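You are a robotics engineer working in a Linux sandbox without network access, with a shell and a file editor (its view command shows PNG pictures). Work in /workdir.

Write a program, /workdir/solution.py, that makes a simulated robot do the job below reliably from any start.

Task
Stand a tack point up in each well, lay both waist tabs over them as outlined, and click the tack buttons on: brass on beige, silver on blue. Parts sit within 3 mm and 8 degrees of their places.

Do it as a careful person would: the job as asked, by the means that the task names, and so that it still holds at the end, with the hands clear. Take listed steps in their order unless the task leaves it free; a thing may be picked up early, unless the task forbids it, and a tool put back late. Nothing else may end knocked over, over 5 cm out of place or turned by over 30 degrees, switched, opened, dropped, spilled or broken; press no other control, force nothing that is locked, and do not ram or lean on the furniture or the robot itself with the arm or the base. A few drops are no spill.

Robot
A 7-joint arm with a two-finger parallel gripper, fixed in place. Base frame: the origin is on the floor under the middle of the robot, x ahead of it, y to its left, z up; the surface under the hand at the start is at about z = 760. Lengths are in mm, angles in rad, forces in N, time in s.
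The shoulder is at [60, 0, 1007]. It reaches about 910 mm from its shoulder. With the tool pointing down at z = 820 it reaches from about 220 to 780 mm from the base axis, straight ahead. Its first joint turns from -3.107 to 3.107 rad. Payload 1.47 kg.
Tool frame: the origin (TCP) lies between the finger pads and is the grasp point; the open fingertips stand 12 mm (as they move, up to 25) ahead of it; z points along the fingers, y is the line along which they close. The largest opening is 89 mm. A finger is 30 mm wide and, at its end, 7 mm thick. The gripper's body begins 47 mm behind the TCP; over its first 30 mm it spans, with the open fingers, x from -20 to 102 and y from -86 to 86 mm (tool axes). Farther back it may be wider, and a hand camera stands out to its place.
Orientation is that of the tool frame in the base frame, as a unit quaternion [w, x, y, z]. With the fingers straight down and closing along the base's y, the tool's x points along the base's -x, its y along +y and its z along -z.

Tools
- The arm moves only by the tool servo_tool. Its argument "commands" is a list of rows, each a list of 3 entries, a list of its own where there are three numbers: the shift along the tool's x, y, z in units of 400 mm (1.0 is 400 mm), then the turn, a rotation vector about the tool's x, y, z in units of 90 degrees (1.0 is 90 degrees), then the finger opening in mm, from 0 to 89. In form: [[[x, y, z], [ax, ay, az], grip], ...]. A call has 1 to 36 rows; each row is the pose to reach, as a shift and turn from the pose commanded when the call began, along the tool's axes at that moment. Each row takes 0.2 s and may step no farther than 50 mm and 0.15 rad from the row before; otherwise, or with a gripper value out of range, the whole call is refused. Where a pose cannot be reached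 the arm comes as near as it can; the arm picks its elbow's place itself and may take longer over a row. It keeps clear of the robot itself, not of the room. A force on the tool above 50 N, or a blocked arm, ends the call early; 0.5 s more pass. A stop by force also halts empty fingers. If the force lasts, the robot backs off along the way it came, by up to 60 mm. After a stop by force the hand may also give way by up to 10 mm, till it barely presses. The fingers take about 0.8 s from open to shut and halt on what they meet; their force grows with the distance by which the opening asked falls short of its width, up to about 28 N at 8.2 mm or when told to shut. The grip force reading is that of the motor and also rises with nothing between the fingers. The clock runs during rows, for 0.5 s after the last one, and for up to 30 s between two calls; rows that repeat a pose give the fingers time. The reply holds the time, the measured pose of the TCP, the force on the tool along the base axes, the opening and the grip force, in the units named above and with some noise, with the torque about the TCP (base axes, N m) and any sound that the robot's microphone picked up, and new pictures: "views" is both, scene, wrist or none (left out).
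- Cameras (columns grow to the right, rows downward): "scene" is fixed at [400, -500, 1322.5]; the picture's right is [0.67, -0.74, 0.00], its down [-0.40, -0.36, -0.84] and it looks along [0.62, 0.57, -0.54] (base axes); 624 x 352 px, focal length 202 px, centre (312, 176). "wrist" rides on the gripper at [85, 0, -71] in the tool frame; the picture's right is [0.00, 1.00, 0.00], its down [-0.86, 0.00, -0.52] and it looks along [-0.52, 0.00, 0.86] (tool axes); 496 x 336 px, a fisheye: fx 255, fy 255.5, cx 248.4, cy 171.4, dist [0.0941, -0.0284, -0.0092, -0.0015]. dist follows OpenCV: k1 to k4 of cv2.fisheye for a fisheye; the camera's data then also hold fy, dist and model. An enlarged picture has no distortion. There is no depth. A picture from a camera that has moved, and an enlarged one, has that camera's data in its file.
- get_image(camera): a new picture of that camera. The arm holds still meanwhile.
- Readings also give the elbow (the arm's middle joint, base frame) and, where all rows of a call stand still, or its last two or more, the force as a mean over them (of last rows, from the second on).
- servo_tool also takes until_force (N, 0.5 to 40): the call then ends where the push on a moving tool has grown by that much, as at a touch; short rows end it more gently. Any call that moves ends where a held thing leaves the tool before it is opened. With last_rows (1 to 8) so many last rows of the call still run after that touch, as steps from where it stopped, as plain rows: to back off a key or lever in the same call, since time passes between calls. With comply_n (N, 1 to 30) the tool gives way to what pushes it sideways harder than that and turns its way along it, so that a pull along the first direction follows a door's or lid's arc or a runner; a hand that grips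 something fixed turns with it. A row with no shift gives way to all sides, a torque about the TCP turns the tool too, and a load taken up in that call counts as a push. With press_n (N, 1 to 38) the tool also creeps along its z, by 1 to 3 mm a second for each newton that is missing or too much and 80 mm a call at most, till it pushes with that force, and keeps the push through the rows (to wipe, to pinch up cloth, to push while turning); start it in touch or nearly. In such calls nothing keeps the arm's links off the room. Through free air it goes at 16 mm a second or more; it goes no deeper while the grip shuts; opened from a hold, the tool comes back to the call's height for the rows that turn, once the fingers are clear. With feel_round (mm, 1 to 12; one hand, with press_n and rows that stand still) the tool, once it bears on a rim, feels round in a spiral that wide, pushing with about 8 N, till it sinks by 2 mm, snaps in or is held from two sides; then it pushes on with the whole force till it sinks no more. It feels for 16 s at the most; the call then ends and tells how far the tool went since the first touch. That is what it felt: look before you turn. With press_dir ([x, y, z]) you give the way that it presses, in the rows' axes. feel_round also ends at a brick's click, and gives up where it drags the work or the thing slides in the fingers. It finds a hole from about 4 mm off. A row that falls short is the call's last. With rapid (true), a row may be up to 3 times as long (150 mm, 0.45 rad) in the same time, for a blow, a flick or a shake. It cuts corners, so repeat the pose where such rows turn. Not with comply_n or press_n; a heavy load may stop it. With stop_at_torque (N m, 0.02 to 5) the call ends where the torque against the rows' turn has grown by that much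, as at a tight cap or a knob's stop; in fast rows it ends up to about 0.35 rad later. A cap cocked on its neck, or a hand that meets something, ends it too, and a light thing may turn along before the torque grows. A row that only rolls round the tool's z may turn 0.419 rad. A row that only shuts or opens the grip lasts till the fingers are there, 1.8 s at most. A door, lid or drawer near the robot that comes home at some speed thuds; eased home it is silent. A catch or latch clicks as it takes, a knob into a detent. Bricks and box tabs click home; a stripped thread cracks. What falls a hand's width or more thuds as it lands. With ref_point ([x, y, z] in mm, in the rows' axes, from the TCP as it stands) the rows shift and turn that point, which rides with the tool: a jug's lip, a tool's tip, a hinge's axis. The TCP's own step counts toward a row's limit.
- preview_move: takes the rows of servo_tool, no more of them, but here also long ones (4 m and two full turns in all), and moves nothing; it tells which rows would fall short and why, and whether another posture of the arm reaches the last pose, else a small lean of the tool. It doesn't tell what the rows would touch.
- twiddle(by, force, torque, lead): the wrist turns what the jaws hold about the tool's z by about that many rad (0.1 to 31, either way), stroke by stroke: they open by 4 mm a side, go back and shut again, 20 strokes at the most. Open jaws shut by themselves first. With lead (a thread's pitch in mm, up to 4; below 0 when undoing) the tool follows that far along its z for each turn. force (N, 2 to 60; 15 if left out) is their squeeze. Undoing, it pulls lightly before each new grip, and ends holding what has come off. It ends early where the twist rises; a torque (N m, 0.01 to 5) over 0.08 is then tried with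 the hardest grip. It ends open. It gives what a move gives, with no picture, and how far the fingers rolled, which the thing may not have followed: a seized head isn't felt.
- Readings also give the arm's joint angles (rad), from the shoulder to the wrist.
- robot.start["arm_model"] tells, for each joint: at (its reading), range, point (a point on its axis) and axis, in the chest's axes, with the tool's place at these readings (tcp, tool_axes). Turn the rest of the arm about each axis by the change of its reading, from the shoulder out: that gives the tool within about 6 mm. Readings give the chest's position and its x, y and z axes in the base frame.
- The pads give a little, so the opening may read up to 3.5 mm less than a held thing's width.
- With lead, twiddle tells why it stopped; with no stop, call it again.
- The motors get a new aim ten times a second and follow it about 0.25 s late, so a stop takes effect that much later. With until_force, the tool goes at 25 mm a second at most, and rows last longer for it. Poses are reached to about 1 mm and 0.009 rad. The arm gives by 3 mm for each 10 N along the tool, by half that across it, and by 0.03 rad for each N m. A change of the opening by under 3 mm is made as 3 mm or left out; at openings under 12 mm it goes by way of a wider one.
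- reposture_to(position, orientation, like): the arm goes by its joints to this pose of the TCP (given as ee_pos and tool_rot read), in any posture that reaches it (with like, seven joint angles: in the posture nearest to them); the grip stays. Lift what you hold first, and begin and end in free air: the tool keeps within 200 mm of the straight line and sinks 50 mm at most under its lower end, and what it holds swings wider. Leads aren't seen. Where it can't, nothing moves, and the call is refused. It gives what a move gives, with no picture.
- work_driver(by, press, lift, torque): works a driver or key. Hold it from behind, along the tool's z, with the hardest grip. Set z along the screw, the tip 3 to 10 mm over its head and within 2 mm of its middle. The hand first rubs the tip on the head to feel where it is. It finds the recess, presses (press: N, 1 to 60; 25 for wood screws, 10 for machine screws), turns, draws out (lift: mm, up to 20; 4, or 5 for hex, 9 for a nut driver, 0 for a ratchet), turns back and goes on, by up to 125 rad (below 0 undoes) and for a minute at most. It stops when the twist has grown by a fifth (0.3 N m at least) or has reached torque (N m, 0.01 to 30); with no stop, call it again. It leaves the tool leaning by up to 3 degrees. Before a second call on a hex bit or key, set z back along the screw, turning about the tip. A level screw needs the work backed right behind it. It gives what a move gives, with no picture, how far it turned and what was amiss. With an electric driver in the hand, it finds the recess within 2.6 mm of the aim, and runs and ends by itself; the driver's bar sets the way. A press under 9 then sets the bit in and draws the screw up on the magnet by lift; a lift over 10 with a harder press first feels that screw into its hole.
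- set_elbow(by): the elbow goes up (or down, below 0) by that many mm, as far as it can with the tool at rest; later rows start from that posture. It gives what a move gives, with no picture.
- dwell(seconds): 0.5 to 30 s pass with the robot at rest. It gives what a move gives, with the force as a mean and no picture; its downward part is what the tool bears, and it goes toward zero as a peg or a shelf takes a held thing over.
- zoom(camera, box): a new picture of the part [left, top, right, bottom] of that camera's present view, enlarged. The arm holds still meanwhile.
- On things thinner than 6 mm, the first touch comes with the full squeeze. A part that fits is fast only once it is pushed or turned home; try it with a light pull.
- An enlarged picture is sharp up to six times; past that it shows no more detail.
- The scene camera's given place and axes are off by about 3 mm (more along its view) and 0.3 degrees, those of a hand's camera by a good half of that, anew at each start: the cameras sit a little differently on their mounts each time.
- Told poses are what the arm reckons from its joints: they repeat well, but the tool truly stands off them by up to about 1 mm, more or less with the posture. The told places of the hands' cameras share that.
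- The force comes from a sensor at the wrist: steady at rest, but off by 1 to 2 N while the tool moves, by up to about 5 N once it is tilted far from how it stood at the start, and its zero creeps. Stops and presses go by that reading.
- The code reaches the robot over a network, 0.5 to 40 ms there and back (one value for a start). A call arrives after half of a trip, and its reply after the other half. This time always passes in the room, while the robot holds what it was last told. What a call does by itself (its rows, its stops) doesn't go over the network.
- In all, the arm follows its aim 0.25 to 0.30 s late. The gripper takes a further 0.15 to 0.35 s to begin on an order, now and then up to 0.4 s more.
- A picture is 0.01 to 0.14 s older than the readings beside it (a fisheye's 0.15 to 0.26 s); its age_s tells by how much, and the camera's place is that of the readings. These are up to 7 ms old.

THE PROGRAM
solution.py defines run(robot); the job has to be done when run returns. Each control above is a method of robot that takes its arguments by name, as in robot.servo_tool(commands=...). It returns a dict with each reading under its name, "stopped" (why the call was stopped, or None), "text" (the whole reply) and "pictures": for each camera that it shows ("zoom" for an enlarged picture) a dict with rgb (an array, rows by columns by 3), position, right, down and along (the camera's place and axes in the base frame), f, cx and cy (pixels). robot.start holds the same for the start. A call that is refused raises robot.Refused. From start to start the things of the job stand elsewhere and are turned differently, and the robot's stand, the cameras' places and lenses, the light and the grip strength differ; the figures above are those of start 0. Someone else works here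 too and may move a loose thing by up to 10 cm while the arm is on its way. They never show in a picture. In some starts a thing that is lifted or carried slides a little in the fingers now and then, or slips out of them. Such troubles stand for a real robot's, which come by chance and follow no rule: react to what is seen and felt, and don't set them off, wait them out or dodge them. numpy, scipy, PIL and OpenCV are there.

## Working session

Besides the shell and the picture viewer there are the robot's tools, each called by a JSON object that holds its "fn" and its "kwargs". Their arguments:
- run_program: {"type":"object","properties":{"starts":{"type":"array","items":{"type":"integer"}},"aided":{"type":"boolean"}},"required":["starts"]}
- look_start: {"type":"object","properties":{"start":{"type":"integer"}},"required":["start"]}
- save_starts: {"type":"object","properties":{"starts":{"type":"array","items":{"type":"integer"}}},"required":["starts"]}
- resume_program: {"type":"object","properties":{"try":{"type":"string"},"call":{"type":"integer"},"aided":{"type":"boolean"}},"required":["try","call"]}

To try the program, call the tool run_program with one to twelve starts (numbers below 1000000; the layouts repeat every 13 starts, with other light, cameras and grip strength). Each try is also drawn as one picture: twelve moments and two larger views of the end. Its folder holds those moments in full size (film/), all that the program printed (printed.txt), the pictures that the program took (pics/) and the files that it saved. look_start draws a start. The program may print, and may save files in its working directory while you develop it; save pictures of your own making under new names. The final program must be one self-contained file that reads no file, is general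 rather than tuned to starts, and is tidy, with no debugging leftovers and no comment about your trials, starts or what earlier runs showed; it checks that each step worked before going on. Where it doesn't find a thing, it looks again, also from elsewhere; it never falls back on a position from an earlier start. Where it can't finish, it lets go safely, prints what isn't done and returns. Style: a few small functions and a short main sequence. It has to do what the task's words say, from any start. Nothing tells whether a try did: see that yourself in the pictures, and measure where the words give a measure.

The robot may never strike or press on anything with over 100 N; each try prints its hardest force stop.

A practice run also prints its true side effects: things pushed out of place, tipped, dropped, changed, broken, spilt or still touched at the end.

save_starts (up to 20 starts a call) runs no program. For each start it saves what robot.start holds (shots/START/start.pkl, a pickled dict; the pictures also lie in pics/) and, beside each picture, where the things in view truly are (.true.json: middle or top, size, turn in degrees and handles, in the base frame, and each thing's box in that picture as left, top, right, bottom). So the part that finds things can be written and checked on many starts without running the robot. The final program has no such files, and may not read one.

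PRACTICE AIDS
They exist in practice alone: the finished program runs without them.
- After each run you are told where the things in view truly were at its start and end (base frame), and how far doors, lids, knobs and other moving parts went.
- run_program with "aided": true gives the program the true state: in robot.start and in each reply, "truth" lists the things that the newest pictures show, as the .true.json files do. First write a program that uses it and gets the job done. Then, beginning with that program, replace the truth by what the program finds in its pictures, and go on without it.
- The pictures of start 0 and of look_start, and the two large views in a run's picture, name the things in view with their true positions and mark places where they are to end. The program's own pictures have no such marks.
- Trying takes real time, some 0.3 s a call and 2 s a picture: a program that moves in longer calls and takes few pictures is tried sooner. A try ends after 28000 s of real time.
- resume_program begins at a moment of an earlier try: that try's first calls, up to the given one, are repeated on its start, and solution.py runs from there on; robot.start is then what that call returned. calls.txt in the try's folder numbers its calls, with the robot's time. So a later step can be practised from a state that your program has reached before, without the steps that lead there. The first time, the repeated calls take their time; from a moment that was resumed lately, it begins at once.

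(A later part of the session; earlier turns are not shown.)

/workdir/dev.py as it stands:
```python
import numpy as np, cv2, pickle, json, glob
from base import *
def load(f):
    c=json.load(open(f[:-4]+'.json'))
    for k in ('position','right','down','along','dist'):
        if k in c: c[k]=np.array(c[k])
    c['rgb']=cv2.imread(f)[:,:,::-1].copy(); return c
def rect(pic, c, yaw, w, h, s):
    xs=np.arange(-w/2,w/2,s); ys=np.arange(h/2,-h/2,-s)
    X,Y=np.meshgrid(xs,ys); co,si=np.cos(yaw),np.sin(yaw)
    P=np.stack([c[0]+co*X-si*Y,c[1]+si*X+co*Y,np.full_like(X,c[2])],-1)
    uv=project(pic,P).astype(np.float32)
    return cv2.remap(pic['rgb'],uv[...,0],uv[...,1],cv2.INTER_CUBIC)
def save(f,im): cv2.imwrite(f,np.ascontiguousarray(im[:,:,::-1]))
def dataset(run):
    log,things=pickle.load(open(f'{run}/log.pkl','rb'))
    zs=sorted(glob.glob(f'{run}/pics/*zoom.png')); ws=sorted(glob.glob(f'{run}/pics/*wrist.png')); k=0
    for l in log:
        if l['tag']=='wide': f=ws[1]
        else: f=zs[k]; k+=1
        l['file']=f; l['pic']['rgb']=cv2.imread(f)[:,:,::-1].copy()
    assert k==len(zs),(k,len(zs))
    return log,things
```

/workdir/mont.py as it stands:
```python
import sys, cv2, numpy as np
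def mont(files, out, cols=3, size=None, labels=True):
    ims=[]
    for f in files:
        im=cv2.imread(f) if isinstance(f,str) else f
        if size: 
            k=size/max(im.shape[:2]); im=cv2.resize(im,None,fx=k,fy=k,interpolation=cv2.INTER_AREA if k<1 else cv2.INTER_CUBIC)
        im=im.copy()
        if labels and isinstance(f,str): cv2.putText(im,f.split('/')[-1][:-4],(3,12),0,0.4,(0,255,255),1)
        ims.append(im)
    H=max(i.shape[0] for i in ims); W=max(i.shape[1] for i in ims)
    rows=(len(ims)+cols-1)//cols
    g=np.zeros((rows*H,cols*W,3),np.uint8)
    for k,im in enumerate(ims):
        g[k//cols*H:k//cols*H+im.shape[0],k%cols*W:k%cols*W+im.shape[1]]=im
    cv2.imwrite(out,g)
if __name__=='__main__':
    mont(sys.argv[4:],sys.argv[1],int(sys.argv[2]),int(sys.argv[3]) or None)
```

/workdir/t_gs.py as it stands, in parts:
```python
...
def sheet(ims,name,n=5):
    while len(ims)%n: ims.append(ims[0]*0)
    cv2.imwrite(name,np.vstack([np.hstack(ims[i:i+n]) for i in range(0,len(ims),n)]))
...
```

{"fn": "run_program", "kwargs": {"starts": [106,107,108,109,110,111,112]}}

```text
start 106: the program ran to its end; ended at 1597 s after 1044 calls; force stops 0; side effects: none; picture: runs/055_start106/film.png
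truly, at the start (base frame, mm): button jig middle [337.0, 563.0, 766.0], turned -40.0 degrees; beige waist tab middle [196.0, 620.0, 774.0], turned 47.0 degrees; copper tack middle [300.0, 385.0, 767.0], turned 21.0 degrees; copper tack middle [318.0, 356.0, 767.0], turned -120.0 degrees; copper tack middle [418.0, 410.0, 773.0], turned 14.0 degrees; blue waist tab middle [143.0, 669.0, 774.0], turned 47.0 degrees; copper tack middle [337.0, 404.0, 767.0], turned -162.0 degrees; copper tack middle [192.0, 493.0, 767.0], turned -104.0 degrees; copper tack middle [560.0, 363.0, 767.0], turned -31.0 degrees; brass tack button middle [250.0, 445.0, 765.0], turned -69.0 degrees; brass tack button middle [313.0, 441.0, 765.0], turned 140.0 degrees; brass tack button middle [539.0, 484.0, 765.0], turned 169.0 degrees; silver tack button middle [458.0, 584.0, 765.0], turned -75.0 degrees; silver tack button middle [636.0, 487.0, 765.0], turned 125.0 degrees; silver tack button middle [384.0, 291.0, 765.0], turned -55.0 degrees; green button board middle [450.0, 400.0, 763.0], turned -45.0 degrees
truly, at the end (base frame, mm): button jig middle [337.0, 563.0, 766.0], turned -40.0 degrees; beige waist tab middle [316.0, 534.0, 775.0], turned -40.0 degrees; blue waist tab middle [359.0, 588.0, 775.0], turned -39.0 degrees; brass tack button middle [347.0, 510.0, 783.0], turned 175.0 degrees; brass tack button middle [275.0, 569.0, 783.0], turned 89.0 degrees; brass tack button middle [305.0, 544.0, 783.0], turned 89.0 degrees; silver tack button middle [318.0, 622.0, 783.0], turned -166.0 degrees; silver tack button middle [390.0, 562.0, 783.0], turned -80.0 degrees; silver tack button middle [349.0, 597.0, 783.0], turned -93.0 degrees; denim patch middle [385.0, 693.0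, 763.0], its own corners [[333.0, 678.0, 761.0], [396.0, 650.0, 761.0], [436.0, 708.0, 761.0], [374.0, 736.0, 761.0]], 100% lying open; twill facing strip middle [491.0, 671.0, 763.0], its own corners [[393.0, 630.0, 761.0], [431.0, 587.0, 761.0], [585.0, 716.0, 766.0], [548.0, 758.0, 761.0]], 100% lying open; green button board middle [444.0, 400.0, 763.0], turned -45.0 degrees; pencil middle [579.0, 509.0, 764.0], turned -51.0 degrees; empty bobbin middle [443.0, 776.0, 770.0], turned -45.0 degrees; black bobbin middle [478.0, 766.0, 770.0], turned -45.0 degrees; bobbin dish middle [459.0, 771.0, 769.0], turned -45.0 degrees
truly, parts that move: sliders drawer slides from 0 (shut) to 110 (open) mm: 0 at the start, 0 to 0 on the way, 0 at the end; spares drawer slides from 0 (shut) to 110 (open) mm: 0 at the start, 0 to 0 on the way, 0 at the end; thimbles drawer slides from 0 (shut) to 110 (open) mm: 0 at the start, 0 to 0 on the way, 0 at the end; pins drawer slides from 0 (shut) to 110 (open) mm: 0 at the start, 0 to 0 on the way, 0 at the end

start 107: the program ran to its end; ended at 3437 s after 1963 calls; force stops 0; side effects: tab tack0 on the floor; picture: runs/055_start107/film.png
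truly, at the start (base frame, mm): button jig middle [407.0, 404.0, 766.0], turned -50.0 degrees; beige waist tab middle [291.0, 479.0, 774.0], turned 46.0 degrees; copper tack middle [571.0, 164.0, 767.0], turned -116.0 degrees; copper tack middle [529.0, 341.0, 773.0], turned -11.0 degrees; blue waist tab middle [239.0, 528.0, 774.0], turned 46.0 degrees; copper tack middle [670.0, 286.0, 767.0], turned -35.0 degrees; copper tack middle [329.0, 287.0, 767.0], turned -29.0 degrees; copper tack middle [657.0, 342.0, 770.0], turned -170.0 degrees; brass tack button middle [572.0, 381.0, 765.0], turned -117.0 degrees; brass tack button middle [619.0, 329.0, 765.0], turned -166.0 degrees; brass tack button middle [380.0, 242.0, 765.0], turned -111.0 degrees; silver tack button middle [620.0, 222.0, 765.0], turned 126.0 degrees; silver tack button middle [412.0, 172.0, 765.0], turned -134.0 degrees; silver tack button middle [533.0, 419.0, 765.0], turned 124.0 degrees; green button board middle [520.0, 259.0, 763.0], turned -45.0 degrees; pencil middle [649.0, 366.0, 764.0], turned -51.0 degrees
truly, at the end (base frame, mm): button jig middle [407.0, 404.0, 766.0], turned -50.0 degrees; beige waist tab middle [293.0, 481.0, 774.0], turned 47.0 degrees; blue waist tab middle [240.0, 530.0, 774.0], turned 48.0 degrees; copper tack middle [409.0, 349.0, 778.0], turned -145.0 degrees; copper tack middle [400.0, 465.0, 778.0], turned -30.0 degrees; copper tack middle [425.0, 434.0, 779.0], turned -75.0 degrees; brass tack button middle [572.0, 381.0, 765.0], turned -117.0 degrees; brass tack button middle [618.0, 329.0, 765.0], turned -166.0 degrees; silver tack button middle [620.0, 222.0, 765.0], turned 126.0 degrees; silver tack button middle [533.0, 419.0, 765.0], turned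 124.0 degrees; tab rest middle [264.0, 503.0, 766.0], turned -42.0 degrees; twill pocket piece middle [388.0, 666.0, 761.0], its own corners [[290.0, 661.0, 761.0], [383.0, 575.0, 761.0], [481.0, 669.0, 761.0], [389.0, 756.0, 761.0]], 100% lying open; denim patch middle [456.0, 552.0, 763.0], its own corners [[403.0, 537.0, 761.0], [467.0, 508.0, 761.0], [507.0, 566.0, 761.0], [445.0, 595.0, 761.0]], 100% lying open; empty bobbin middle [514.0, 634.0, 770.0], turned -45.0 degrees; bobbin dish middle [530.0, 630.0, 769.0], turned -45.0 degrees; black bobbin middle [549.0, 625.0, 770.0], turned -45.0 degrees
truly, parts that move: spares drawer slides from 0 (shut) to 110 (open) mm: 0 at the start, 0 to 0 on the way, 0 at the end; sliders drawer slides from 0 (shut) to 110 (open) mm: 0 at the start, 0 to 0 on the way, 0 at the end; thimbles drawer slides from 0 (shut) to 110 (open) mm: 0 at the start, 0 to 0 on the way, 0 at the end; pins drawer slides from 0 (shut) to 110 (open) mm: 0 at the start, 0 to 0 on the way, 0 at the end
Stopped: no loose tack was found. Not done: tack 3 of the blue row, the beige tab, the blue tab, brass button 1, brass button 2, brass button 3, silver button 1, silver button 2, silver button 3, the last check of brass button 1, the last check of brass button 2, the last check of brass button 3, the last check of silver button 1, the last check of silver button 2, the last check of silver button 3.

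start 108: the program ran to its end; ended at 1678 s after 1092 calls; force stops 0; side effects: none; picture: runs/055_start108/film.png
truly, at the start (base frame, mm): button jig middle [191.0, 545.0, 766.0], turned -45.0 degrees; beige waist tab middle [84.0, 650.0, 774.0], turned 50.0 degrees; copper tack middle [37.0, 525.0, 767.0], turned 41.0 degrees; blue waist tab middle [29.0, 696.0, 774.0], turned 50.0 degrees; copper tack middle [94.0, 478.0, 767.0], turned 48.0 degrees; copper tack middle [110.0, 452.0, 767.0], turned 132.0 degrees; brass tack button middle [428.0, 421.0, 765.0], turned 109.0 degrees; brass tack button middle [272.0, 285.0, 771.0], turned -149.0 degrees; brass tack button middle [478.0, 433.0, 765.0], turned 57.0 degrees; silver tack button middle [291.0, 350.0, 771.0], turned -152.0 degrees; silver tack button middle [200.0, 406.0, 765.0], turned 52.0 degrees; silver tack button middle [281.0, 406.0, 771.0], turned 122.0 degrees; tab rest middle [54.0, 670.0, 766.0], turned -40.0 degrees; green button board middle [310.0, 366.0, 763.0], turned -48.0 degrees
truly, at the end (base frame, mm): button jig middle [191.0, 545.0, 766.0], turned -45.0 degrees; beige waist tab middle [168.0, 518.0, 775.0], turned -45.0 degrees; blue waist tab middle [216.0, 567.0, 775.0], turned -46.0 degrees; brass tack button middle [159.0, 529.0, 783.0], turned 24.0 degrees; brass tack button middle [131.0, 557.0, 783.0], turned 165.0 degrees; brass tack button middle [197.0, 491.0, 783.0], turned 32.0 degrees; silver tack button middle [245.0, 539.0, 783.0], turned 122.0 degrees; silver tack button middle [179.0, 606.0, 783.0], turned 56.0 degrees; silver tack button middle [207.0, 578.0, 783.0], turned 39.0 degrees; denim patch middle [244.0, 693.0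, 763.0], its own corners [[191.0, 678.0, 761.0], [255.0, 650.0, 761.0], [294.0, 708.0, 761.0], [232.0, 736.0, 761.0]], 100% lying open; twill facing strip middle [349.0, 666.0, 763.0], its own corners [[251.0, 622.0, 761.0], [290.0, 581.0, 761.0], [442.0, 713.0, 766.0], [403.0, 754.0, 761.0]], 100% lying open; green button board middle [310.0, 366.0, 763.0], turned -48.0 degrees; pencil middle [438.0, 509.0, 764.0], turned -51.0 degrees; tab rest middle [54.0, 670.0, 766.0], turned -40.0 degrees; empty bobbin middle [302.0, 776.0, 770.0], turned -45.0 degrees; black bobbin middle [337.0, 766.0, 770.0], turned -45.0 degrees
truly, parts that move: sliders drawer slides from 0 (shut) to 110 (open) mm: 0 at the start, 0 to 0 on the way, 0 at the end; thimbles drawer slides from 0 (shut) to 110 (open) mm: 0 at the start, 0 to 0 on the way, 0 at the end; spares drawer slides from 0 (shut) to 110 (open) mm: 0 at the start, 0 to 0 on the way, 0 at the end; pins drawer slides from 0 (shut) to 110 (open) mm: 0 at the start, 0 to 0 on the way, 0 at the end

start 109: the program ran to its end; ended at 2539 s after 1505 calls; force stops 0; side effects: none; picture: runs/055_start109/film.png
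truly, at the start (base frame, mm): button jig middle [439.0, 439.0, 766.0], turned -45.0 degrees; beige waist tab middle [303.0, 519.0, 774.0], turned 45.0 degrees; blue waist tab middle [252.0, 570.0, 774.0], turned 45.0 degrees; copper tack middle [379.0, 367.0, 767.0], turned -102.0 degrees; brass tack button middle [316.0, 402.0, 765.0], turned 104.0 degrees; brass tack button middle [395.0, 277.0, 765.0], turned 16.0 degrees; brass tack button middle [465.0, 191.0, 765.0], turned 103.0 degrees; silver tack button middle [632.0, 223.0, 765.0], turned -164.0 degrees; silver tack button middle [654.0, 424.0, 769.0], turned -51.0 degrees; silver tack button middle [579.0, 445.0, 765.0], turned -58.0 degrees; green button board middle [556.0, 294.0, 763.0], turned -45.0 degrees
truly, at the end (base frame, mm): button jig middle [439.0, 439.0, 766.0], turned -45.0 degrees; beige waist tab middle [415.0, 413.0, 775.0], turned -45.0 degrees; blue waist tab middle [464.0, 461.0, 775.0], turned -45.0 degrees; brass tack button middle [445.0, 385.0, 783.0], turned 49.0 degrees; brass tack button middle [378.0, 451.0, 783.0], turned 19.0 degrees; brass tack button middle [406.0, 423.0, 783.0], turned 69.0 degrees; silver tack button middle [454.0, 471.0, 783.0], turned 112.0 degrees; silver tack button middle [654.0, 424.0, 769.0], turned -51.0 degrees; silver tack button middle [426.0, 499.0, 783.0], turned -143.0 degrees; empty bobbin middle [549.0, 670.0, 770.0], turned -45.0 degrees; bobbin dish middle [566.0, 665.0, 769.0], turned -45.0 degrees; twill pocket piece middle [424.0, 701.0, 761.0], its own corners [[326.0, 697.0, 761.0], [418.0, 611.0, 761.0], [517.0, 704.0, 761.0], [424.0, 791.0, 761.0]], 100% lying open; black bobbin middle [585.0, 660.0, 770.0], turned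 -45.0 degrees; denim patch middle [492.0, 587.0, 763.0], its own corners [[439.0, 572.0, 761.0], [503.0, 544.0, 761.0], [542.0, 601.0, 761.0], [480.0, 630.0, 761.0]], 100% lying open; twill facing strip middle [598.0, 565.0, 763.0], its own corners [[499.0, 523.0, 761.0], [537.0, 481.0, 761.0], [692.0, 610.0, 766.0], [654.0, 652.0, 761.0]], 100% lying open; calico test piece middle [537.0, 816.0, 761.0], its own corners [[449.0, 786.0, 762.0], [529.0, 731.0, 761.0], [621.0, 845.0, 763.0], [542.0, 901.0, 760.0]], 100% lying open
truly, parts that move: spares drawer slides from 0 (shut) to 110 (open) mm: 0 at the start, 0 to 0 on the way, 0 at the end; thimbles drawer slides from 0 (shut) to 110 (open) mm: 0 at the start, 0 to 0 on the way, 0 at the end; sliders drawer slides from 0 (shut) to 110 (open) mm: 0 at the start, 0 to 0 on the way, 0 at the end
Stopped: no loose silver button was found. Not done: silver button 3, the last check of brass button 1, the last check of brass button 2, the last check of brass button 3, the last check of silver button 1, the last check of silver button 2, the last check of silver button 3.

start 110: the program ran to its end; ended at 1298 s after 864 calls; force stops 0; side effects: none; picture: runs/055_start110/film.png
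truly, at the start (base frame, mm): button jig middle [441.0, 437.0, 766.0], turned -43.0 degrees; beige waist tab middle [334.0, 541.0, 774.0], turned 43.0 degrees; copper tack middle [407.0, 327.0, 767.0], turned 134.0 degrees; copper tack middle [392.0, 293.0, 767.0], turned 167.0 degrees; blue waist tab middle [285.0, 593.0, 774.0], turned 43.0 degrees; copper tack middle [426.0, 250.0, 767.0], turned -33.0 degrees; brass tack button middle [717.0, 359.0, 769.0], turned 132.0 degrees; brass tack button middle [554.0, 277.0, 771.0], turned -91.0 degrees; brass tack button middle [626.0, 466.0, 765.0], turned -133.0 degrees; silver tack button middle [347.0, 377.0, 765.0], turned -27.0 degrees; silver tack button middle [592.0, 199.0, 765.0], turned -68.0 degrees; tab rest middle [307.0, 564.0, 766.0], turned -47.0 degrees
truly, at the end (base frame, mm): button jig middle [441.0, 437.0, 766.0], turned -43.0 degrees; beige waist tab middle [417.0, 410.0, 775.0], turned -43.0 degrees; blue waist tab middle [464.0, 459.0, 775.0], turned -43.0 degrees; brass tack button middle [448.0, 383.0, 783.0], turned -135.0 degrees; brass tack button middle [408.0, 421.0, 783.0], turned -144.0 degrees; brass tack button middle [379.0, 448.0, 783.0], turned -167.0 degrees; silver tack button middle [455.0, 470.0, 783.0], turned -110.0 degrees; silver tack button middle [495.0, 432.0, 783.0], turned 87.0 degrees; silver tack button middle [426.0, 497.0, 783.0], turned -151.0 degrees; green button board middle [556.0, 294.0, 763.0], turned -45.0 degrees; denim patch middle [492.0, 587.0, 763.0], its own corners [[439.0, 572.0, 761.0], [502.0, 544.0, 761.0], [542.0, 602.0, 761.0], [480.0, 630.0, 761.0]], 100% lying open; twill facing strip middle [598.0, 565.0, 763.0], its own corners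 [[499.0, 524.0, 761.0], [537.0, 481.0, 761.0], [692.0, 610.0, 766.0], [654.0, 652.0, 761.0]], 100% lying open; tab rest middle [307.0, 564.0, 766.0], turned -47.0 degrees; pencil middle [720.0, 372.0, 764.0], turned -44.0 degrees; empty bobbin middle [549.0, 670.0, 770.0], turned -45.0 degrees; black bobbin middle [585.0, 660.0, 770.0], turned -45.0 degrees
truly, parts that move: spares drawer slides from 0 (shut) to 110 (open) mm: 0 at the start, 0 to 0 on the way, 0 at the end; sliders drawer slides from 0 (shut) to 110 (open) mm: 0 at the start, 0 to 0 on the way, 0 at the end; pins drawer slides from 0 (shut) to 110 (open) mm: 0 at the start, 0 to 0 on the way, 0 at the end

start 111: the program ran to its end; ended at 2329 s after 1451 calls; force stops 0; side effects: none; picture: runs/055_start111/film.png
truly, at the start (base frame, mm): button jig middle [346.0, 495.0, 766.0], turned -54.0 degrees; beige waist tab middle [262.0, 616.0, 774.0], turned 41.0 degrees; copper tack middle [180.0, 536.0, 767.0], turned -15.0 degrees; blue waist tab middle [214.0, 671.0, 774.0], turned 41.0 degrees; brass tack button middle [526.0, 540.0, 765.0], turned 162.0 degrees; brass tack button middle [415.0, 292.0, 768.0], turned -78.0 degrees; brass tack button middle [503.0, 447.0, 771.0], turned -165.0 degrees; silver tack button middle [240.0, 449.0, 765.0], turned -22.0 degrees; silver tack button middle [653.0, 386.0, 765.0], turned 154.0 degrees; tab rest middle [235.0, 641.0, 766.0], turned -49.0 degrees; denim patch middle [421.0, 658.0, 763.0], its own corners [[368.0, 643.0, 761.0], [432.0, 615.0, 761.0], [471.0, 672.0, 761.0], [409.0, 701.0, 761.0]], 100% lying open
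truly, at the end (base frame, mm): button jig middle [346.0, 495.0, 766.0], turned -54.0 degrees; beige waist tab middle [319.0, 472.0, 775.0], turned -54.0 degrees; blue waist tab middle [374.0, 511.0, 775.0], turned -54.0 degrees; brass tack button middle [311.0, 484.0, 783.0], turned 34.0 degrees; brass tack button middle [343.0, 440.0, 783.0], turned -46.0 degrees; brass tack button middle [288.0, 516.0, 783.0], turned 119.0 degrees; silver tack button middle [343.0, 556.0, 783.0], turned -109.0 degrees; silver tack button middle [398.0, 480.0, 783.0], turned 38.0 degrees; silver tack button middle [367.0, 523.0, 783.0], turned 120.0 degrees; green button board middle [488.0, 368.0, 763.0], turned -45.0 degrees; denim patch middle [421.0, 658.0, 763.0], its own corners [[368.0, 643.0, 761.0], [432.0, 615.0, 761.0], [471.0, 672.0, 761.0], [409.0, 701.0, 761.0]], 100% lying open; twill facing strip middle [527.0, 636.0, 763.0], its own corners [[428.0, 594.0, 761.0], [466.0, 552.0, 761.0], [621.0, 681.0, 766.0], [583.0, 723.0, 761.0]], 100% lying open; pencil middle [623.0, 472.0, 764.0], turned -48.0 degrees; tab rest middle [235.0, 641.0, 766.0], turned -49.0 degrees; empty bobbin middle [478.0, 741.0, 770.0], turned -45.0 degrees; bobbin dish middle [495.0, 736.0, 769.0], turned -45.0 degrees
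truly, parts that move: sliders drawer slides from 0 (shut) to 110 (open) mm: 0 at the start, 0 to 0 on the way, 0 at the end; spares drawer slides from 0 (shut) to 110 (open) mm: 0 at the start, 0 to 0 on the way, 0 at the end; thimbles drawer slides from 0 (shut) to 110 (open) mm: 0 at the start, 0 to 0 on the way, 0 at the end; pins drawer slides from 0 (shut) to 110 (open) mm: 0 at the start, 0 to 0 on the way, 0 at the end

start 112: the program ran to its end; ended at 1477 s after 954 calls; force stops 0; side effects: none; picture: runs/055_start112/film.png
truly, at the start (base frame, mm): button jig middle [374.0, 590.0, 766.0], turned -46.0 degrees; beige waist tab middle [219.0, 641.0, 774.0], turned 51.0 degrees; copper tack middle [562.0, 489.0, 773.0], turned 153.0 degrees; copper tack middle [317.0, 469.0, 767.0], turned 72.0 degrees; copper tack middle [594.0, 397.0, 767.0], turned -23.0 degrees; blue waist tab middle [163.0, 686.0, 774.0], turned 51.0 degrees; copper tack middle [235.0, 562.0, 767.0], turned -75.0 degrees; copper tack middle [511.0, 339.0, 767.0], turned 166.0 degrees; copper tack middle [461.0, 498.0, 773.0], turned -161.0 degrees; brass tack button middle [345.0, 441.0, 765.0], turned -10.0 degrees; brass tack button middle [261.0, 524.0, 765.0], turned 42.0 degrees; brass tack button middle [631.0, 436.0, 765.0], turned -168.0 degrees; silver tack button middle [443.0, 367.0, 771.0], turned 169.0 degrees; silver tack button middle [659.0, 464.0, 765.0], turned 136.0 degrees; silver tack button middle [548.0, 563.0, 765.0], turned 84.0 degrees; mending basket middle [866.0, 174.0, 1015.0], turned -45.0 degrees
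truly, at the end (base frame, mm): button jig middle [374.0, 590.0, 766.0], turned -46.0 degrees; beige waist tab middle [350.0, 563.0, 775.0], turned -46.0 degrees; blue waist tab middle [398.0, 611.0, 775.0], turned -46.0 degrees; brass tack button middle [378.0, 535.0, 783.0], turned -85.0 degrees; brass tack button middle [313.0, 602.0, 783.0], turned -44.0 degrees; brass tack button middle [340.0, 574.0, 783.0], turned 67.0 degrees; silver tack button middle [389.0, 622.0, 783.0], turned 124.0 degrees; silver tack button middle [427.0, 583.0, 783.0], turned -180.0 degrees; silver tack button middle [361.0, 650.0, 783.0], turned -4.0 degrees; denim patch middle [421.0, 729.0, 763.0], its own corners [[368.0, 714.0, 761.0], [432.0, 685.0, 761.0], [471.0, 743.0, 761.0], [409.0, 771.0, 761.0]], 100% lying open; twill facing strip middle [527.0, 706.0, 763.0], its own corners [[428.0, 665.0, 761.0], [466.0, 623.0, 761.0], [621.0, 751.0, 766.0], [583.0, 793.0, 761.0]], 100% lying open; green button board middle [485.0, 436.0, 763.0], turned -45.0 degrees; pencil middle [615.0, 545.0, 764.0], turned -51.0 degrees; empty bobbin middle [478.0, 811.0, 770.0], turned -45.0 degrees; black bobbin middle [514.0, 801.0, 770.0], turned -45.0 degrees; bobbin dish middle [495.0, 806.0, 769.0], turned -45.0 degrees
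truly, parts that move: sliders drawer slides from 0 (shut) to 110 (open) mm: 0 at the start, 0 to 0 on the way, 0 at the end; spares drawer slides from 0 (shut) to 110 (open) mm: 0 at the start, 0 to 0 on the way, 0 at the end
```

```bash
cd /workdir
cat xcommon.py; cat show.sh summ.sh picsat.py; ls runs/055_start107/pics | wc -l; ls runs/055_start107/pics | head -6; ls runs/055_start107/film
```

```text
import pickle, time
np.set_printoptions(suppress=True, precision=2, linewidth=250)
DEV = dict(truth=[], calls=0, t=0, file=None, t0=time.time())
def spy(robot):
    DEV['file'] = open('log.txt', 'w'); DEV['model'] = robot.start.get('arm_model') or MODEL; DEV['q'] = robot.start.get('joint angles')
    for name in ('servo_tool', 'reposture_to', 'zoom', 'get_image', 'dwell'):
        def wrapf(f, name):
            def g(**kw):
                try:
                    r = f(**kw)
                except robot.Refused as e:
                    log('  REFUSED', name, str(e)[9:40], np.array(DEV['q'] or []), DEV['arm'].p.round(), np.round(kw.get('position', [])), np.array(kw.get('orientation', [])).round(3).tolist(), np.round(kw.get('like', [0])[-1], 2)); raise
                DEV['calls'] += 1
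                if r.get('joint angles'):
                    if name == 'reposture_to' and 'like' not in kw: log('  ANYPOSTURE', np.array(r['joint angles']))
                    if name == 'reposture_to' and DEV['q']: path_check(DEV['q'], r['joint angles'])
                    DEV['q'] = r['joint angles']
                if r.get('truth'): DEV['truth'] = r['truth']
                DEV['t'] = r.get('t', DEV['t'])
                if r.get('stopped') and not (kw.get('until_force', 99) < 6.5 and len(kw['commands']) > 8): log('  stopped', name, str(r['stopped'])[:110], r.get('force'))
                for l in r['text'].splitlines():
                    if l.startswith('heard'): log('  ', l)
                return r
            return g
        setattr(robot, name, wrapf(getattr(robot, name), name))
def log(*a):
    def f(x):
        if isinstance(x, (float, np.floating)): return '%.2f' % x
        if isinstance(x, tuple): return '(' + ' '.join(f(y) for y in x) + ')'
        return str(x)
    if DEV['file']: print('%4d %4.0f' % (DEV['calls'], DEV['t']), *[f(x) for x in a], file=DEV['file'], flush=True)
def truth(P, R=np.eye(3)):
    T = [t for t in DEV['truth'] if 'tack' in t['name'] or 'tab' in t['name']]
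    if not T: return ''
    t = min(T, key=lambda t: np.linalg.norm(np.array(t['centre']) - P)); d = np.array(t['centre']) - P
    return 'T:%s %s tilt %s%s' % (t['name'].split()[0], ((d + 0.0) @ R).round(1), t['tilt'], ' yaw %s' % t['yaw'] if 'tab' in t['name'] else '') if np.linalg.norm(d) < 25 else 'T:none'
def keep(*data):
    import os
    DEV['kept'] = n = DEV.get('kept', 0) + 1
    pic = dict(DEV['arm'].seen); pic['rgb'] = cv2.imencode('.jpg', pic['rgb'], [cv2.IMWRITE_JPEG_QUALITY, 95, cv2.IMWRITE_JPEG_SAMPLING_FACTOR, cv2.IMWRITE_JPEG_SAMPLING_FACTOR_444])[1]
    with open('kept.pkl', 'ab') as f: pickle.dump(dict(n=n, call=DEV['calls'], pic=pic, data=data, p=DEV['arm'].p, R=DEV['arm'].R, truth=DEV['truth']), f)
    return '#%d' % n
def fk_points(q, pts):
    M = DEV['model']; T = np.eye(4)
    for a, c, ax, v in zip(M['at'], M['point'], M['axis'], q):
        Rj = turn(unit(np.array(ax, float)) * (v - a)); J = np.eye(4); J[:3, :3] = Rj; J[:3, 3] = c - Rj @ c; T = T @ J
    P = np.array(M['tcp']) + pts @ np.array(M['tool_axes'])
    return P @ T[:3, :3].T + T[:3, 3] + [0, 0, 1007]
def path_check(q0, q1):
    pts = np.vstack([hand_points(8)[::3], [[0, 0, 25], [120, 0, -71]]])
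    z = [fk_points(np.array(q0) * (1 - s) + np.array(q1) * s, pts)[:, 2].min() for s in np.linspace(0, 1, 15)]
    if min(z) < 815: log('  LOWPATH', round(min(z)), round(z[0]), round(z[-1]), np.array(q0), np.array(q1))
MODEL = {'at': [0.58154, -0.10786, -0.01693, 2.06996, -0.00262, 1.17984, -2.5775], 'point': [[60.0, 0.0, 0.0], [60.0, 0.0, 0.0], [33.6, -17.3, 291.3], [77.7, 10.6, 296.9], [370.1, 195.9, 238.0], [370.1, 195.9, 238.0], [434.3, 236.6, 141.0]], 'axis': [[0.0, 0.0, 1.0], [-0.5493, 0.8356, 0.0], [-0.09, -0.0591, 0.9942], [-0.5351, 0.8448, 0.0018], [0.7806, 0.4953, -0.3813], [-0.536, 0.8442, -0.0006], [0.0002, -0.0006, -1.0]], 'tcp': [434.3, 236.5, -8.8], 'tool_axes': [[-1.0, -0.0016, -0.0002], [-0.0016, 1.0, -0.0006], [0.0002, -0.0006, -1.0]]}
#!/bin/sh
# show.sh run from to
awk -v a=$2 -v b=$3 '$1>=a && $1<=b' runs/$1/log.txt | grep -v "jigpic\|tab guess\|  lag\|colours" | sed 's/stopped in row [0-9]*: the force on the tool changed.*/TOUCH/; s/; the commanded pose is now the measured one//; s/  */ /g; s/\[ /[/g' | cut -c1-150
#!/bin/sh
# summ.sh run : unusual events only
for d in runs/$1*; do echo "== $d  $(tail -1 $d/log.txt)"; grep -E "INJECTED|REFUSED|ANYPOSTURE|LOWPATH|heard: (pop|thud|crack)|put back|anew|picked False|left the tool|set down|survey" $d/log.txt | sed 's/  */ /g; s/\[ /[/g' | awk '{k=$3; if(k=="heard:")k=$4; if(k=="stopped")k="slip"; s[k]=s[k]" "$1} END{for(k in s) print "  ",k":",s[k]}'; done
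# picsat.py run x y z [max] -> v/a.png : the run's zoom pictures centred near that point
from vis import *
run=sys.argv[1]; P=np.array(list(map(float,sys.argv[2:5]))); n=int(sys.argv[5]) if len(sys.argv)>5 else 6; skip=int(sys.argv[6]) if len(sys.argv)>6 else 0
ims=[]
for f in sorted(glob.glob(f'runs/{run}/pics/*_zoom.json'),key=lambda f:int(f.split('/')[-1].split('_')[0])):
    c={k:np.array(v) for k,v in json.load(open(f)).items()}
    d=P-c['position']
    if np.linalg.norm(np.cross(d,c['along']))<12:
        if skip: skip-=1; continue
        im=cv2.resize(cv2.imread(f[:-4]+'png'),(400,400)); cv2.putText(im,f.split('/')[-1][:4],(4,16),0,.5,(0,255,0)); ims.append(im)
        if len(ims)==n: break
while len(ims)%3: ims.append(ims[0]*0)
cv2.imwrite('v/a.png',np.vstack([np.hstack(ims[i:i+3]) for i in range(0,len(ims),3)]))
1144
000_scene.json
000_scene.png
000_wrist.json
000_wrist.png
005_wrist.json
005_wrist.png
00_0s.png
01_68s.png
02_157s.png
03_310s.png
04_603s.png
05_829s.png
06_1260s.png
07_1728s.png
08_2237s.png
09_2624s.png
10_3063s.png
11_3437s.png
```

View /workdir/runs/055_start107/film.png

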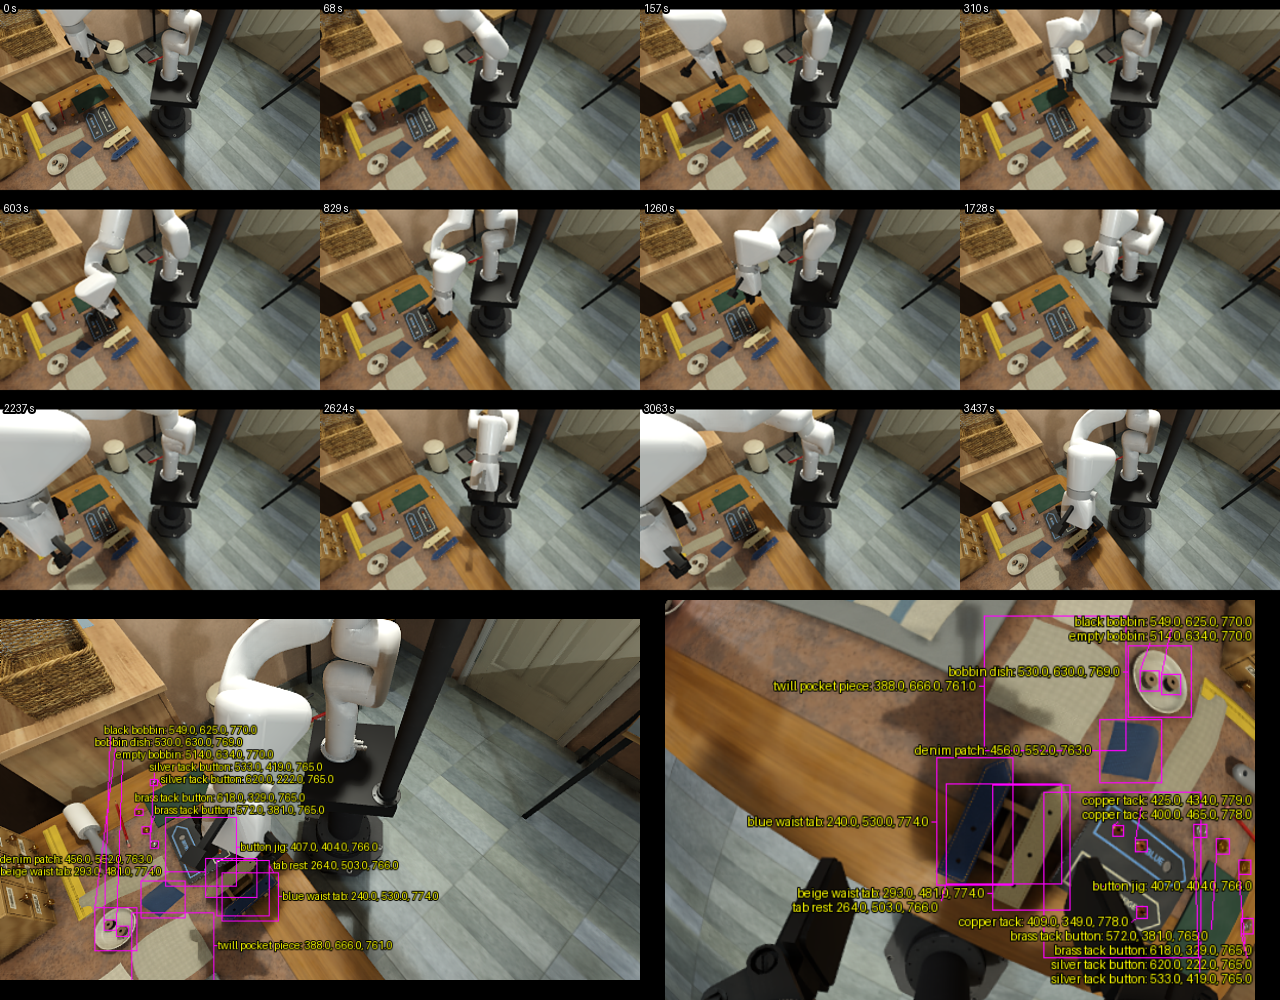

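```bash
cd /workdir && cat vis.py; cat runs/055_start107/pics/$(ls runs/055_start107/pics | grep zoom.json | head -1); echo; awk '{print $4}' runs/055_start107/calls.txt | sort | uniq -c; python3 - <<'E'
import json,glob,numpy as np
np.set_printoptions(suppress=True,precision=0,linewidth=200)
T={int(l.split()[0]):float(l.split()[1]) for l in open('runs/055_start107/calls.txt') if l[0].isdigit()}
for f in sorted(glob.glob('runs/055_start107/pics/*_zoom.json'),key=lambda f:int(f.split('/')[-1].split('_')[0])):
    n=int(f.split('/')[-1].split('_')[0])
    if n<75 or n>700: continue
    c={k:np.array(v) for k,v in json.load(open(f)).items() if k in('position','along','f')}
    t=(768-c['position'][2])/c['along'][2]; P=c['position']+t*c['along']
    print(n,'%.0f'%T.get(n,0),P[:2],'d%.0f'%t,end=' | ')
E
```

```text
import glob as _g
log=lambda *a: None
truth=lambda *a: ""
for _f in sorted(_g.glob('/workdir/src/[a-y]_*.py')): exec(compile(open(_f).read(),_f,'exec'))
import pickle, json, glob, time, sys
from dev import dataset, load, save, rect
from mont import mont
np.set_printoptions(suppress=True,precision=2,linewidth=170)
def overlay(model,pose,pic,half=16,size=240,col=(0,255,0)):
    P=pose[:3]; u,v=project(pic,P); k=half*pic['f']/((P-pic['position'])@pic['along']); s=k/(size/2)
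    im=cv2.warpAffine(pic['rgb'],np.array([[s,0,u-k],[0,s,v-k]]),(size,size),flags=cv2.INTER_CUBIC|cv2.WARP_INVERSE_MAP)[:,:,::-1].copy()
    if model is not None:
        p,t,seen=model(pose,pic['position'])
        for q in (project(pic,p[seen])-[u-k,v-k])/s:
            x,y=int(round(q[0])),int(round(q[1]))
            if 0<=x<size and 0<=y<size: im[y,x]=col
    return im
keep=lambda *a: ''
def kept(run):
    out={}
    with open(glob.glob(f'/workdir/runs/{run}*/kept.pkl')[0] if '_' not in run else f'/workdir/runs/{run}/kept.pkl','rb') as f:
        while True:
            try: k=pickle.load(f)
            except EOFError: return out
            k['pic']['rgb']=cv2.imdecode(k['pic']['rgb'],1); out[k['n']]=k
import re
_mounts={}
def pics_between(run,a,b,tag='zoom'):
    if run not in _mounts:
        with open(f'/workdir/runs/{run}/kept.pkl','rb') as f: pic=pickle.load(f)['pic']
        A=np.c_[pic['right'],pic['down'],pic['along']]
        m=np.r_[(pic['position']-pic['tcp'])@A,Rotation.from_matrix(pic['told'].T@A).as_rotvec()]
        l=[l for l in open(f'/workdir/runs/{run}/log.txt') if ' cal [' in l][-1]
        _mounts[run]=m,m[:3]-np.array(l.split('[')[1].split(']')[0].split(),float)
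    m,told_mount=_mounts[run]; out=[]
    for n in range(a,b+1):
        for f in glob.glob(f'/workdir/runs/{run}/pics/{n:03d}_{tag}.png'):
            p=load(f); told=np.c_[p['right'],p['down'],p['along']]
            out.append(mounted(dict(p,tcp=p['position']-told@told_mount,told=told),m))
    return out
{"position": [413.7, 421.1, 1102.6], "right": [0.7616, -0.6481, 0.0006], "down": [-0.6475, -0.7609, 0.0431], "along": [-0.0275, -0.0331, -0.9991], "f": 738.8, "cx": 249.2, "cy": 253.9, "age_s": 0.175}
    448 dwell
      1 get_image
    448 reposture_to
    497 servo_tool
    569 zoom
75 104 [302. 651.] d478 | 76 104 [302. 651.] d478 | 77 105 [302. 651.] d478 | 81 112 [145. 469.] d478 | 82 115 [145. 469.] d478 | 83 117 [145. 469.] d478 | 84 118 [145. 469.] d478 | 89 127 [524. 343.] d349 | 93 134 [524. 341.] d347 | 96 138 [524. 342.] d347 | 97 140 [524. 342.] d347 | 105 150 [530. 341.] d149 | 115 161 [339. 417.] d185 | 116 161 [339. 417.] d185 | 126 177 [339. 416.] d184 | 127 179 [339. 416.] d184 | 130 184 [364. 386.] d185 | 131 186 [364. 386.] d185 | 137 201 [376. 242.] d349 | 140 208 [376. 242.] d347 | 143 214 [376. 242.] d347 | 148 223 [566. 168.] d349 | 151 227 [567. 166.] d347 | 155 231 [568. 167.] d347 | 156 231 [568. 167.] d347 | 163 240 [563. 188.] d141 | 173 255 [366. 385.] d184 | 182 278 [366. 386.] d184 | 183 280 [366. 386.] d184 | 186 285 [399. 345.] d184 | 187 287 [399. 345.] d184 | 194 302 [678. 301.] d345 | 197 306 [680. 303.] d346 | 201 312 [681. 300.] d348 | 202 313 [681. 300.] d348 | 205 318 [405. 404.] d440 | 212 332 [672. 317.] d146 | 232 372 [280. 379.] d289 | 236 375 [280. 378.] d306 | 239 382 [280. 379.] d287 | 240 382 [280. 379.] d287 | 243 387 [405. 403.] d440 | 250 403 [298. 393.] d145 | 268 436 [313. 338.] d288 | 272 443 [314. 338.] d306 | 275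 446 [313. 339.] d288 | 276 448 [313. 339.] d288 | 279 455 [405. 404.] d440 | 286 469 [332. 351.] d143 | 304 503 [279. 380.] d288 | 307 507 [279. 379.] d306 | 310 514 [279. 378.] d288 | 311 517 [279. 378.] d288 | 315 524 [403. 403.] d440 | 321 538 [297. 395.] d146 | 340 568 [313. 339.] d289 | 343 575 [314. 339.] d307 | 346 580 [313. 339.] d287 | 347 583 [313. 339.] d287 | 350 588 [404. 404.] d440 | 357 607 [332. 354.] d146 | 375 632 [273. 376.] d348 | 378 639 [274. 376.] d348 | 381 646 [272. 376.] d347 | 382 648 [272. 376.] d347 | 385 652 [403. 405.] d440 | 392 671 [291. 391.] d146 | 410 699 [312. 339.] d289 | 413 704 [312. 340.] d307 | 416 709 [313. 340.] d287 | 417 711 [313. 340.] d287 | 420 720 [404. 406.] d440 | 427 734 [331. 354.] d145 | 445 762 [271. 374.] d349 | 448 769 [271. 374.] d348 | 451 773 [271. 375.] d347 | 452 777 [271. 374.] d347 | 455 787 [404. 405.] d440 | 461 795 [286. 388.] d143 | 479 826 [312. 341.] d289 | 482 831 [312. 341.] d307 | 485 839 [312. 341.] d288 | 486 842 [312. 341.] d288 | 490 852 [405. 405.] d440 | 496 860 [330. 356.] d145 | 514 891 [271. 375.] d349 | 517 896 [271. 376.] d349 | 520 907 [271. 375.] d347 | 521 909 [271. 375.] d347 | 524 915 [404. 405.] d440 | 530 921 [285. 395.] d146 | 548 955 [310. 343.] d288 | 551 963 [311. 343.] d306 | 554 972 [310. 343.] d287 | 555 974 [310. 343.] d287 | 558 979 [404. 404.] d441 | 565 987 [326. 361.] d146 | 582 1018 [273. 379.] d350 | 586 1031 [275. 379.] d348 | 589 1037 [274. 379.] d348 | 590 1039 [274. 379.] d348 | 593 1041 [403. 404.] d440 | 599 1048 [289. 397.] d145 | 617 1085 [311. 342.] d289 | 620 1094 [311. 342.] d306 | 623 1100 [312. 342.] d287 | 624 1101 [312. 342.] d287 | 627 1104 [403. 403.] d440 | 633 1112 [326. 359.] d146 | 651 1149 [271. 376.] d349 | 654 1157 [272. 376.] d348 | 657 1161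 [271. 376.] d347 | 658 1163 [271. 376.] d347 | 661 1166 [403. 405.] d440 | 667 1174 [283. 398.] d146 | 685 1213 [310. 343.] d289 | 688 1218 [310. 342.] d306 | 691 1223 [309. 343.] d287 | 692 1223 [310. 343.] d287 | 695 1227 [403. 405.] d441 | 
```

```bash
cd /workdir && cat > sheet.py <<'E'
# sheet.py run n1 n2 ... -> v/a.png : centre crops of those zoom pictures
import sys,cv2,numpy as np,os
run=sys.argv[1]; crop=float(os.environ.get('CROP',1)); S=int(os.environ.get('S',260)); C=int(os.environ.get('C',5)); ims=[]
for n in sys.argv[2:]:
    im=cv2.imread(f'runs/{run}/pics/{int(n):03d}_zoom.png'); h,w=im.shape[:2]; k=int(min(h,w)*crop/2)
    im=cv2.resize(im[h//2-k:h//2+k,w//2-k:w//2+k],(S,S),interpolation=cv2.INTER_CUBIC); cv2.putText(im,n,(4,16),0,.5,(0,255,0)); ims.append(im)
while len(ims)%C: ims.append(ims[0]*0)
cv2.imwrite('v/a.png',np.vstack([np.hstack(ims[i:i+C]) for i in range(0,len(ims),C)]))
E
CROP=0.6 python3 sheet.py 055_start107 194 197 201 202 212 232 236 239 240 250 268 272 275 276 286 304 307 310 311 321
```

```text
(no output)
```

View /workdir/v/a.png

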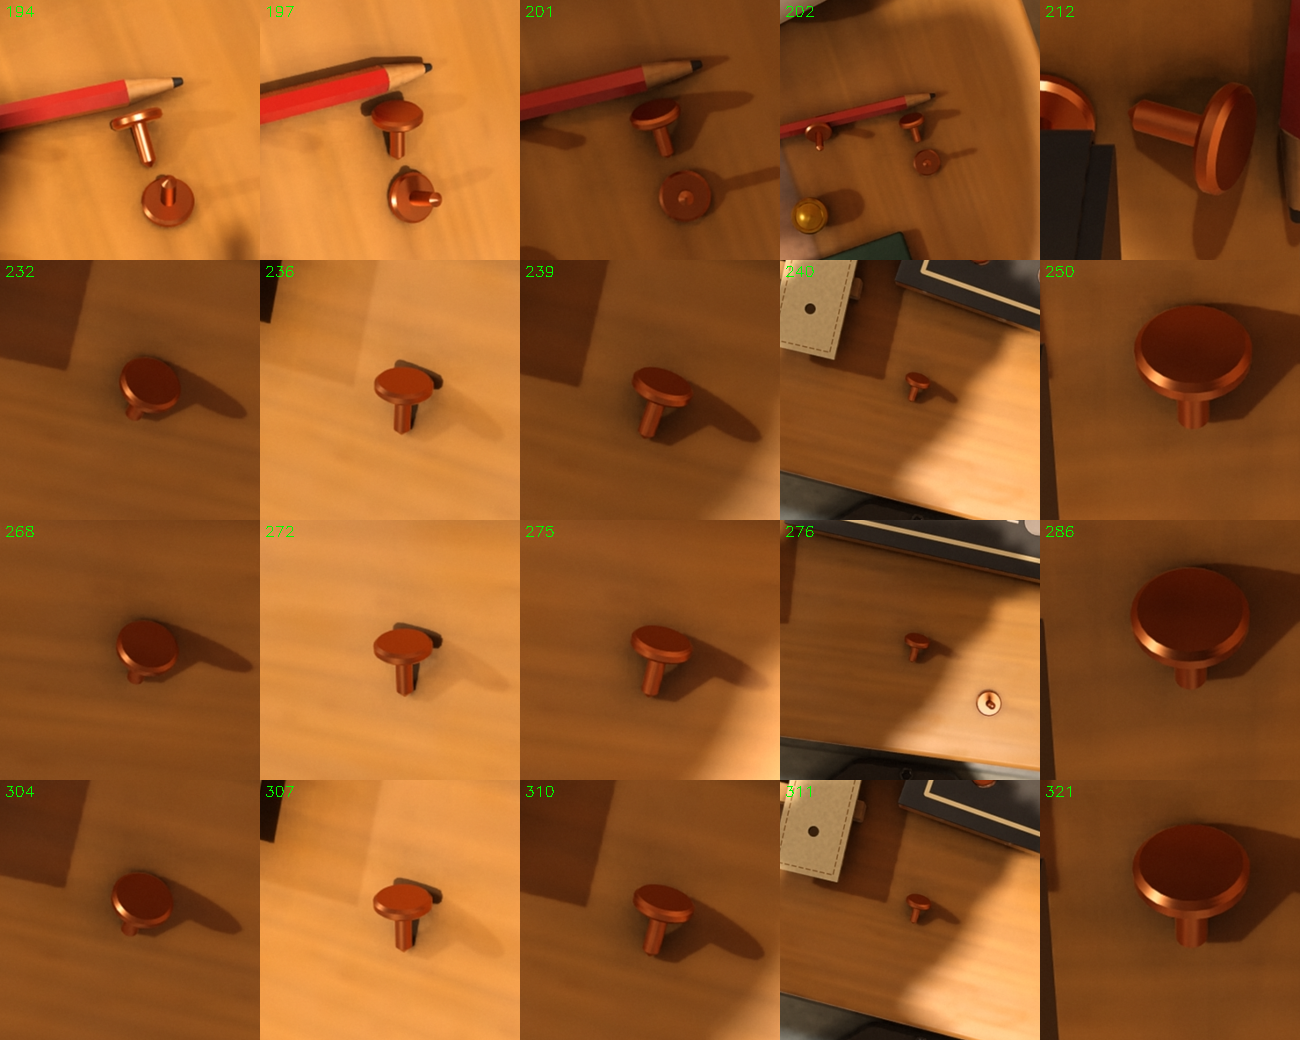

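```bash
cd /workdir && cat > aims.py <<'E'
# aims.py run from to : where each zoom picture looks
import json,glob,numpy as np,sys
run,a,b=sys.argv[1],int(sys.argv[2]),int(sys.argv[3])
last=None
for f in sorted(glob.glob(f'runs/{run}/pics/*_zoom.json'),key=lambda f:int(f.split('/')[-1].split('_')[0])):
    n=int(f.split('/')[-1].split('_')[0])
    if n<a or n>b: continue
    c={k:np.array(v) for k,v in json.load(open(f)).items() if k in('position','along','f')}
    t=(768-c['position'][2])/c['along'][2]; P=c['position']+t*c['along']
    if last is None or np.linalg.norm(P-last)>8: print('| %d,%d:'%tuple(P[:2]),end=' ')
    print(n,end=' '); last=P
E
python3 aims.py 055_start107 695 1330
```

```text
| 402,405: 695 | 324,374: 701 | 272,379: 719 722 725 726 | 402,404: 729 | 280,399: 735 | 308,343: 753 756 759 760 | 402,404: 763 | 322,375: 769 | 271,377: 787 790 793 794 | 403,405: 797 | 269,361: 803 | 305,346: 819 822 825 | 666,287: 829 832 835 836 | 649,298: 842 | 399,344: 851 859 860 | 390,460: 863 864 | 327,288: 869 872 875 876 882 | 390,460: 890 891 899 900 | 417,430: 903 904 | 235,489: 910 913 916 | 613,329: 920 923 926 | 242,464: 930 933 936 | 279,533: 940 943 946 | 309,329: 953 954 955 956 | 489,177: 959 960 961 962 | 645,354: 965 966 967 968 | 464,511: 971 972 973 974 | 282,667: 977 978 979 980 | 127,485: 983 984 985 986 | 614,330: 990 993 996 | 377,242: 1001 1004 1007 | 250,475: 1011 1014 1017 | 406,177: 1021 1024 1027 | 293,520: 1031 1034 1037 | 188,313: 1041 1044 1047 | 61,415: 1052 1055 1058 | 273,420: 1062 1065 1068 1069 | 403,404: 1072 | 292,428: 1078 | 274,423: 1087 1090 1093 1094 | 402,402: 1097 | 228,413: 1103 | 276,423: 1112 1115 1118 1119 | 405,405: 1122 | 273,421: 1128 | 286,370: 1146 1149 1152 1153 | 404,405: 1156 | 309,379: 1162 | 320,329: 1177 1180 1183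 | 270,519: 1187 1190 1193 | 279,513: 1197 1200 1203 | 651,343: 1207 1210 1213 1214 | 405,403: 1217 | 659,346: 1224 | 278,377: 1242 1245 1248 1249 1255 | 417,430: 1263 1264 1272 1273 | 452,388: 1276 1277 | 387,236: 1282 1285 1289 | 601,320: 1293 1296 1299 | 299,440: 1303 1306 1309 | 653,374: 1313 1316 1319 | 329,264: 1325 1326 1327 1328 
```

```bash
cd /workdir && CROP=0.9 python3 sheet.py 055_start107 759 769 793 794 803 819 822 825 1062 1068 1078 1093 1103 1118 1128 1152 1153 1162 1177 1183
```

```text
(no output)
```

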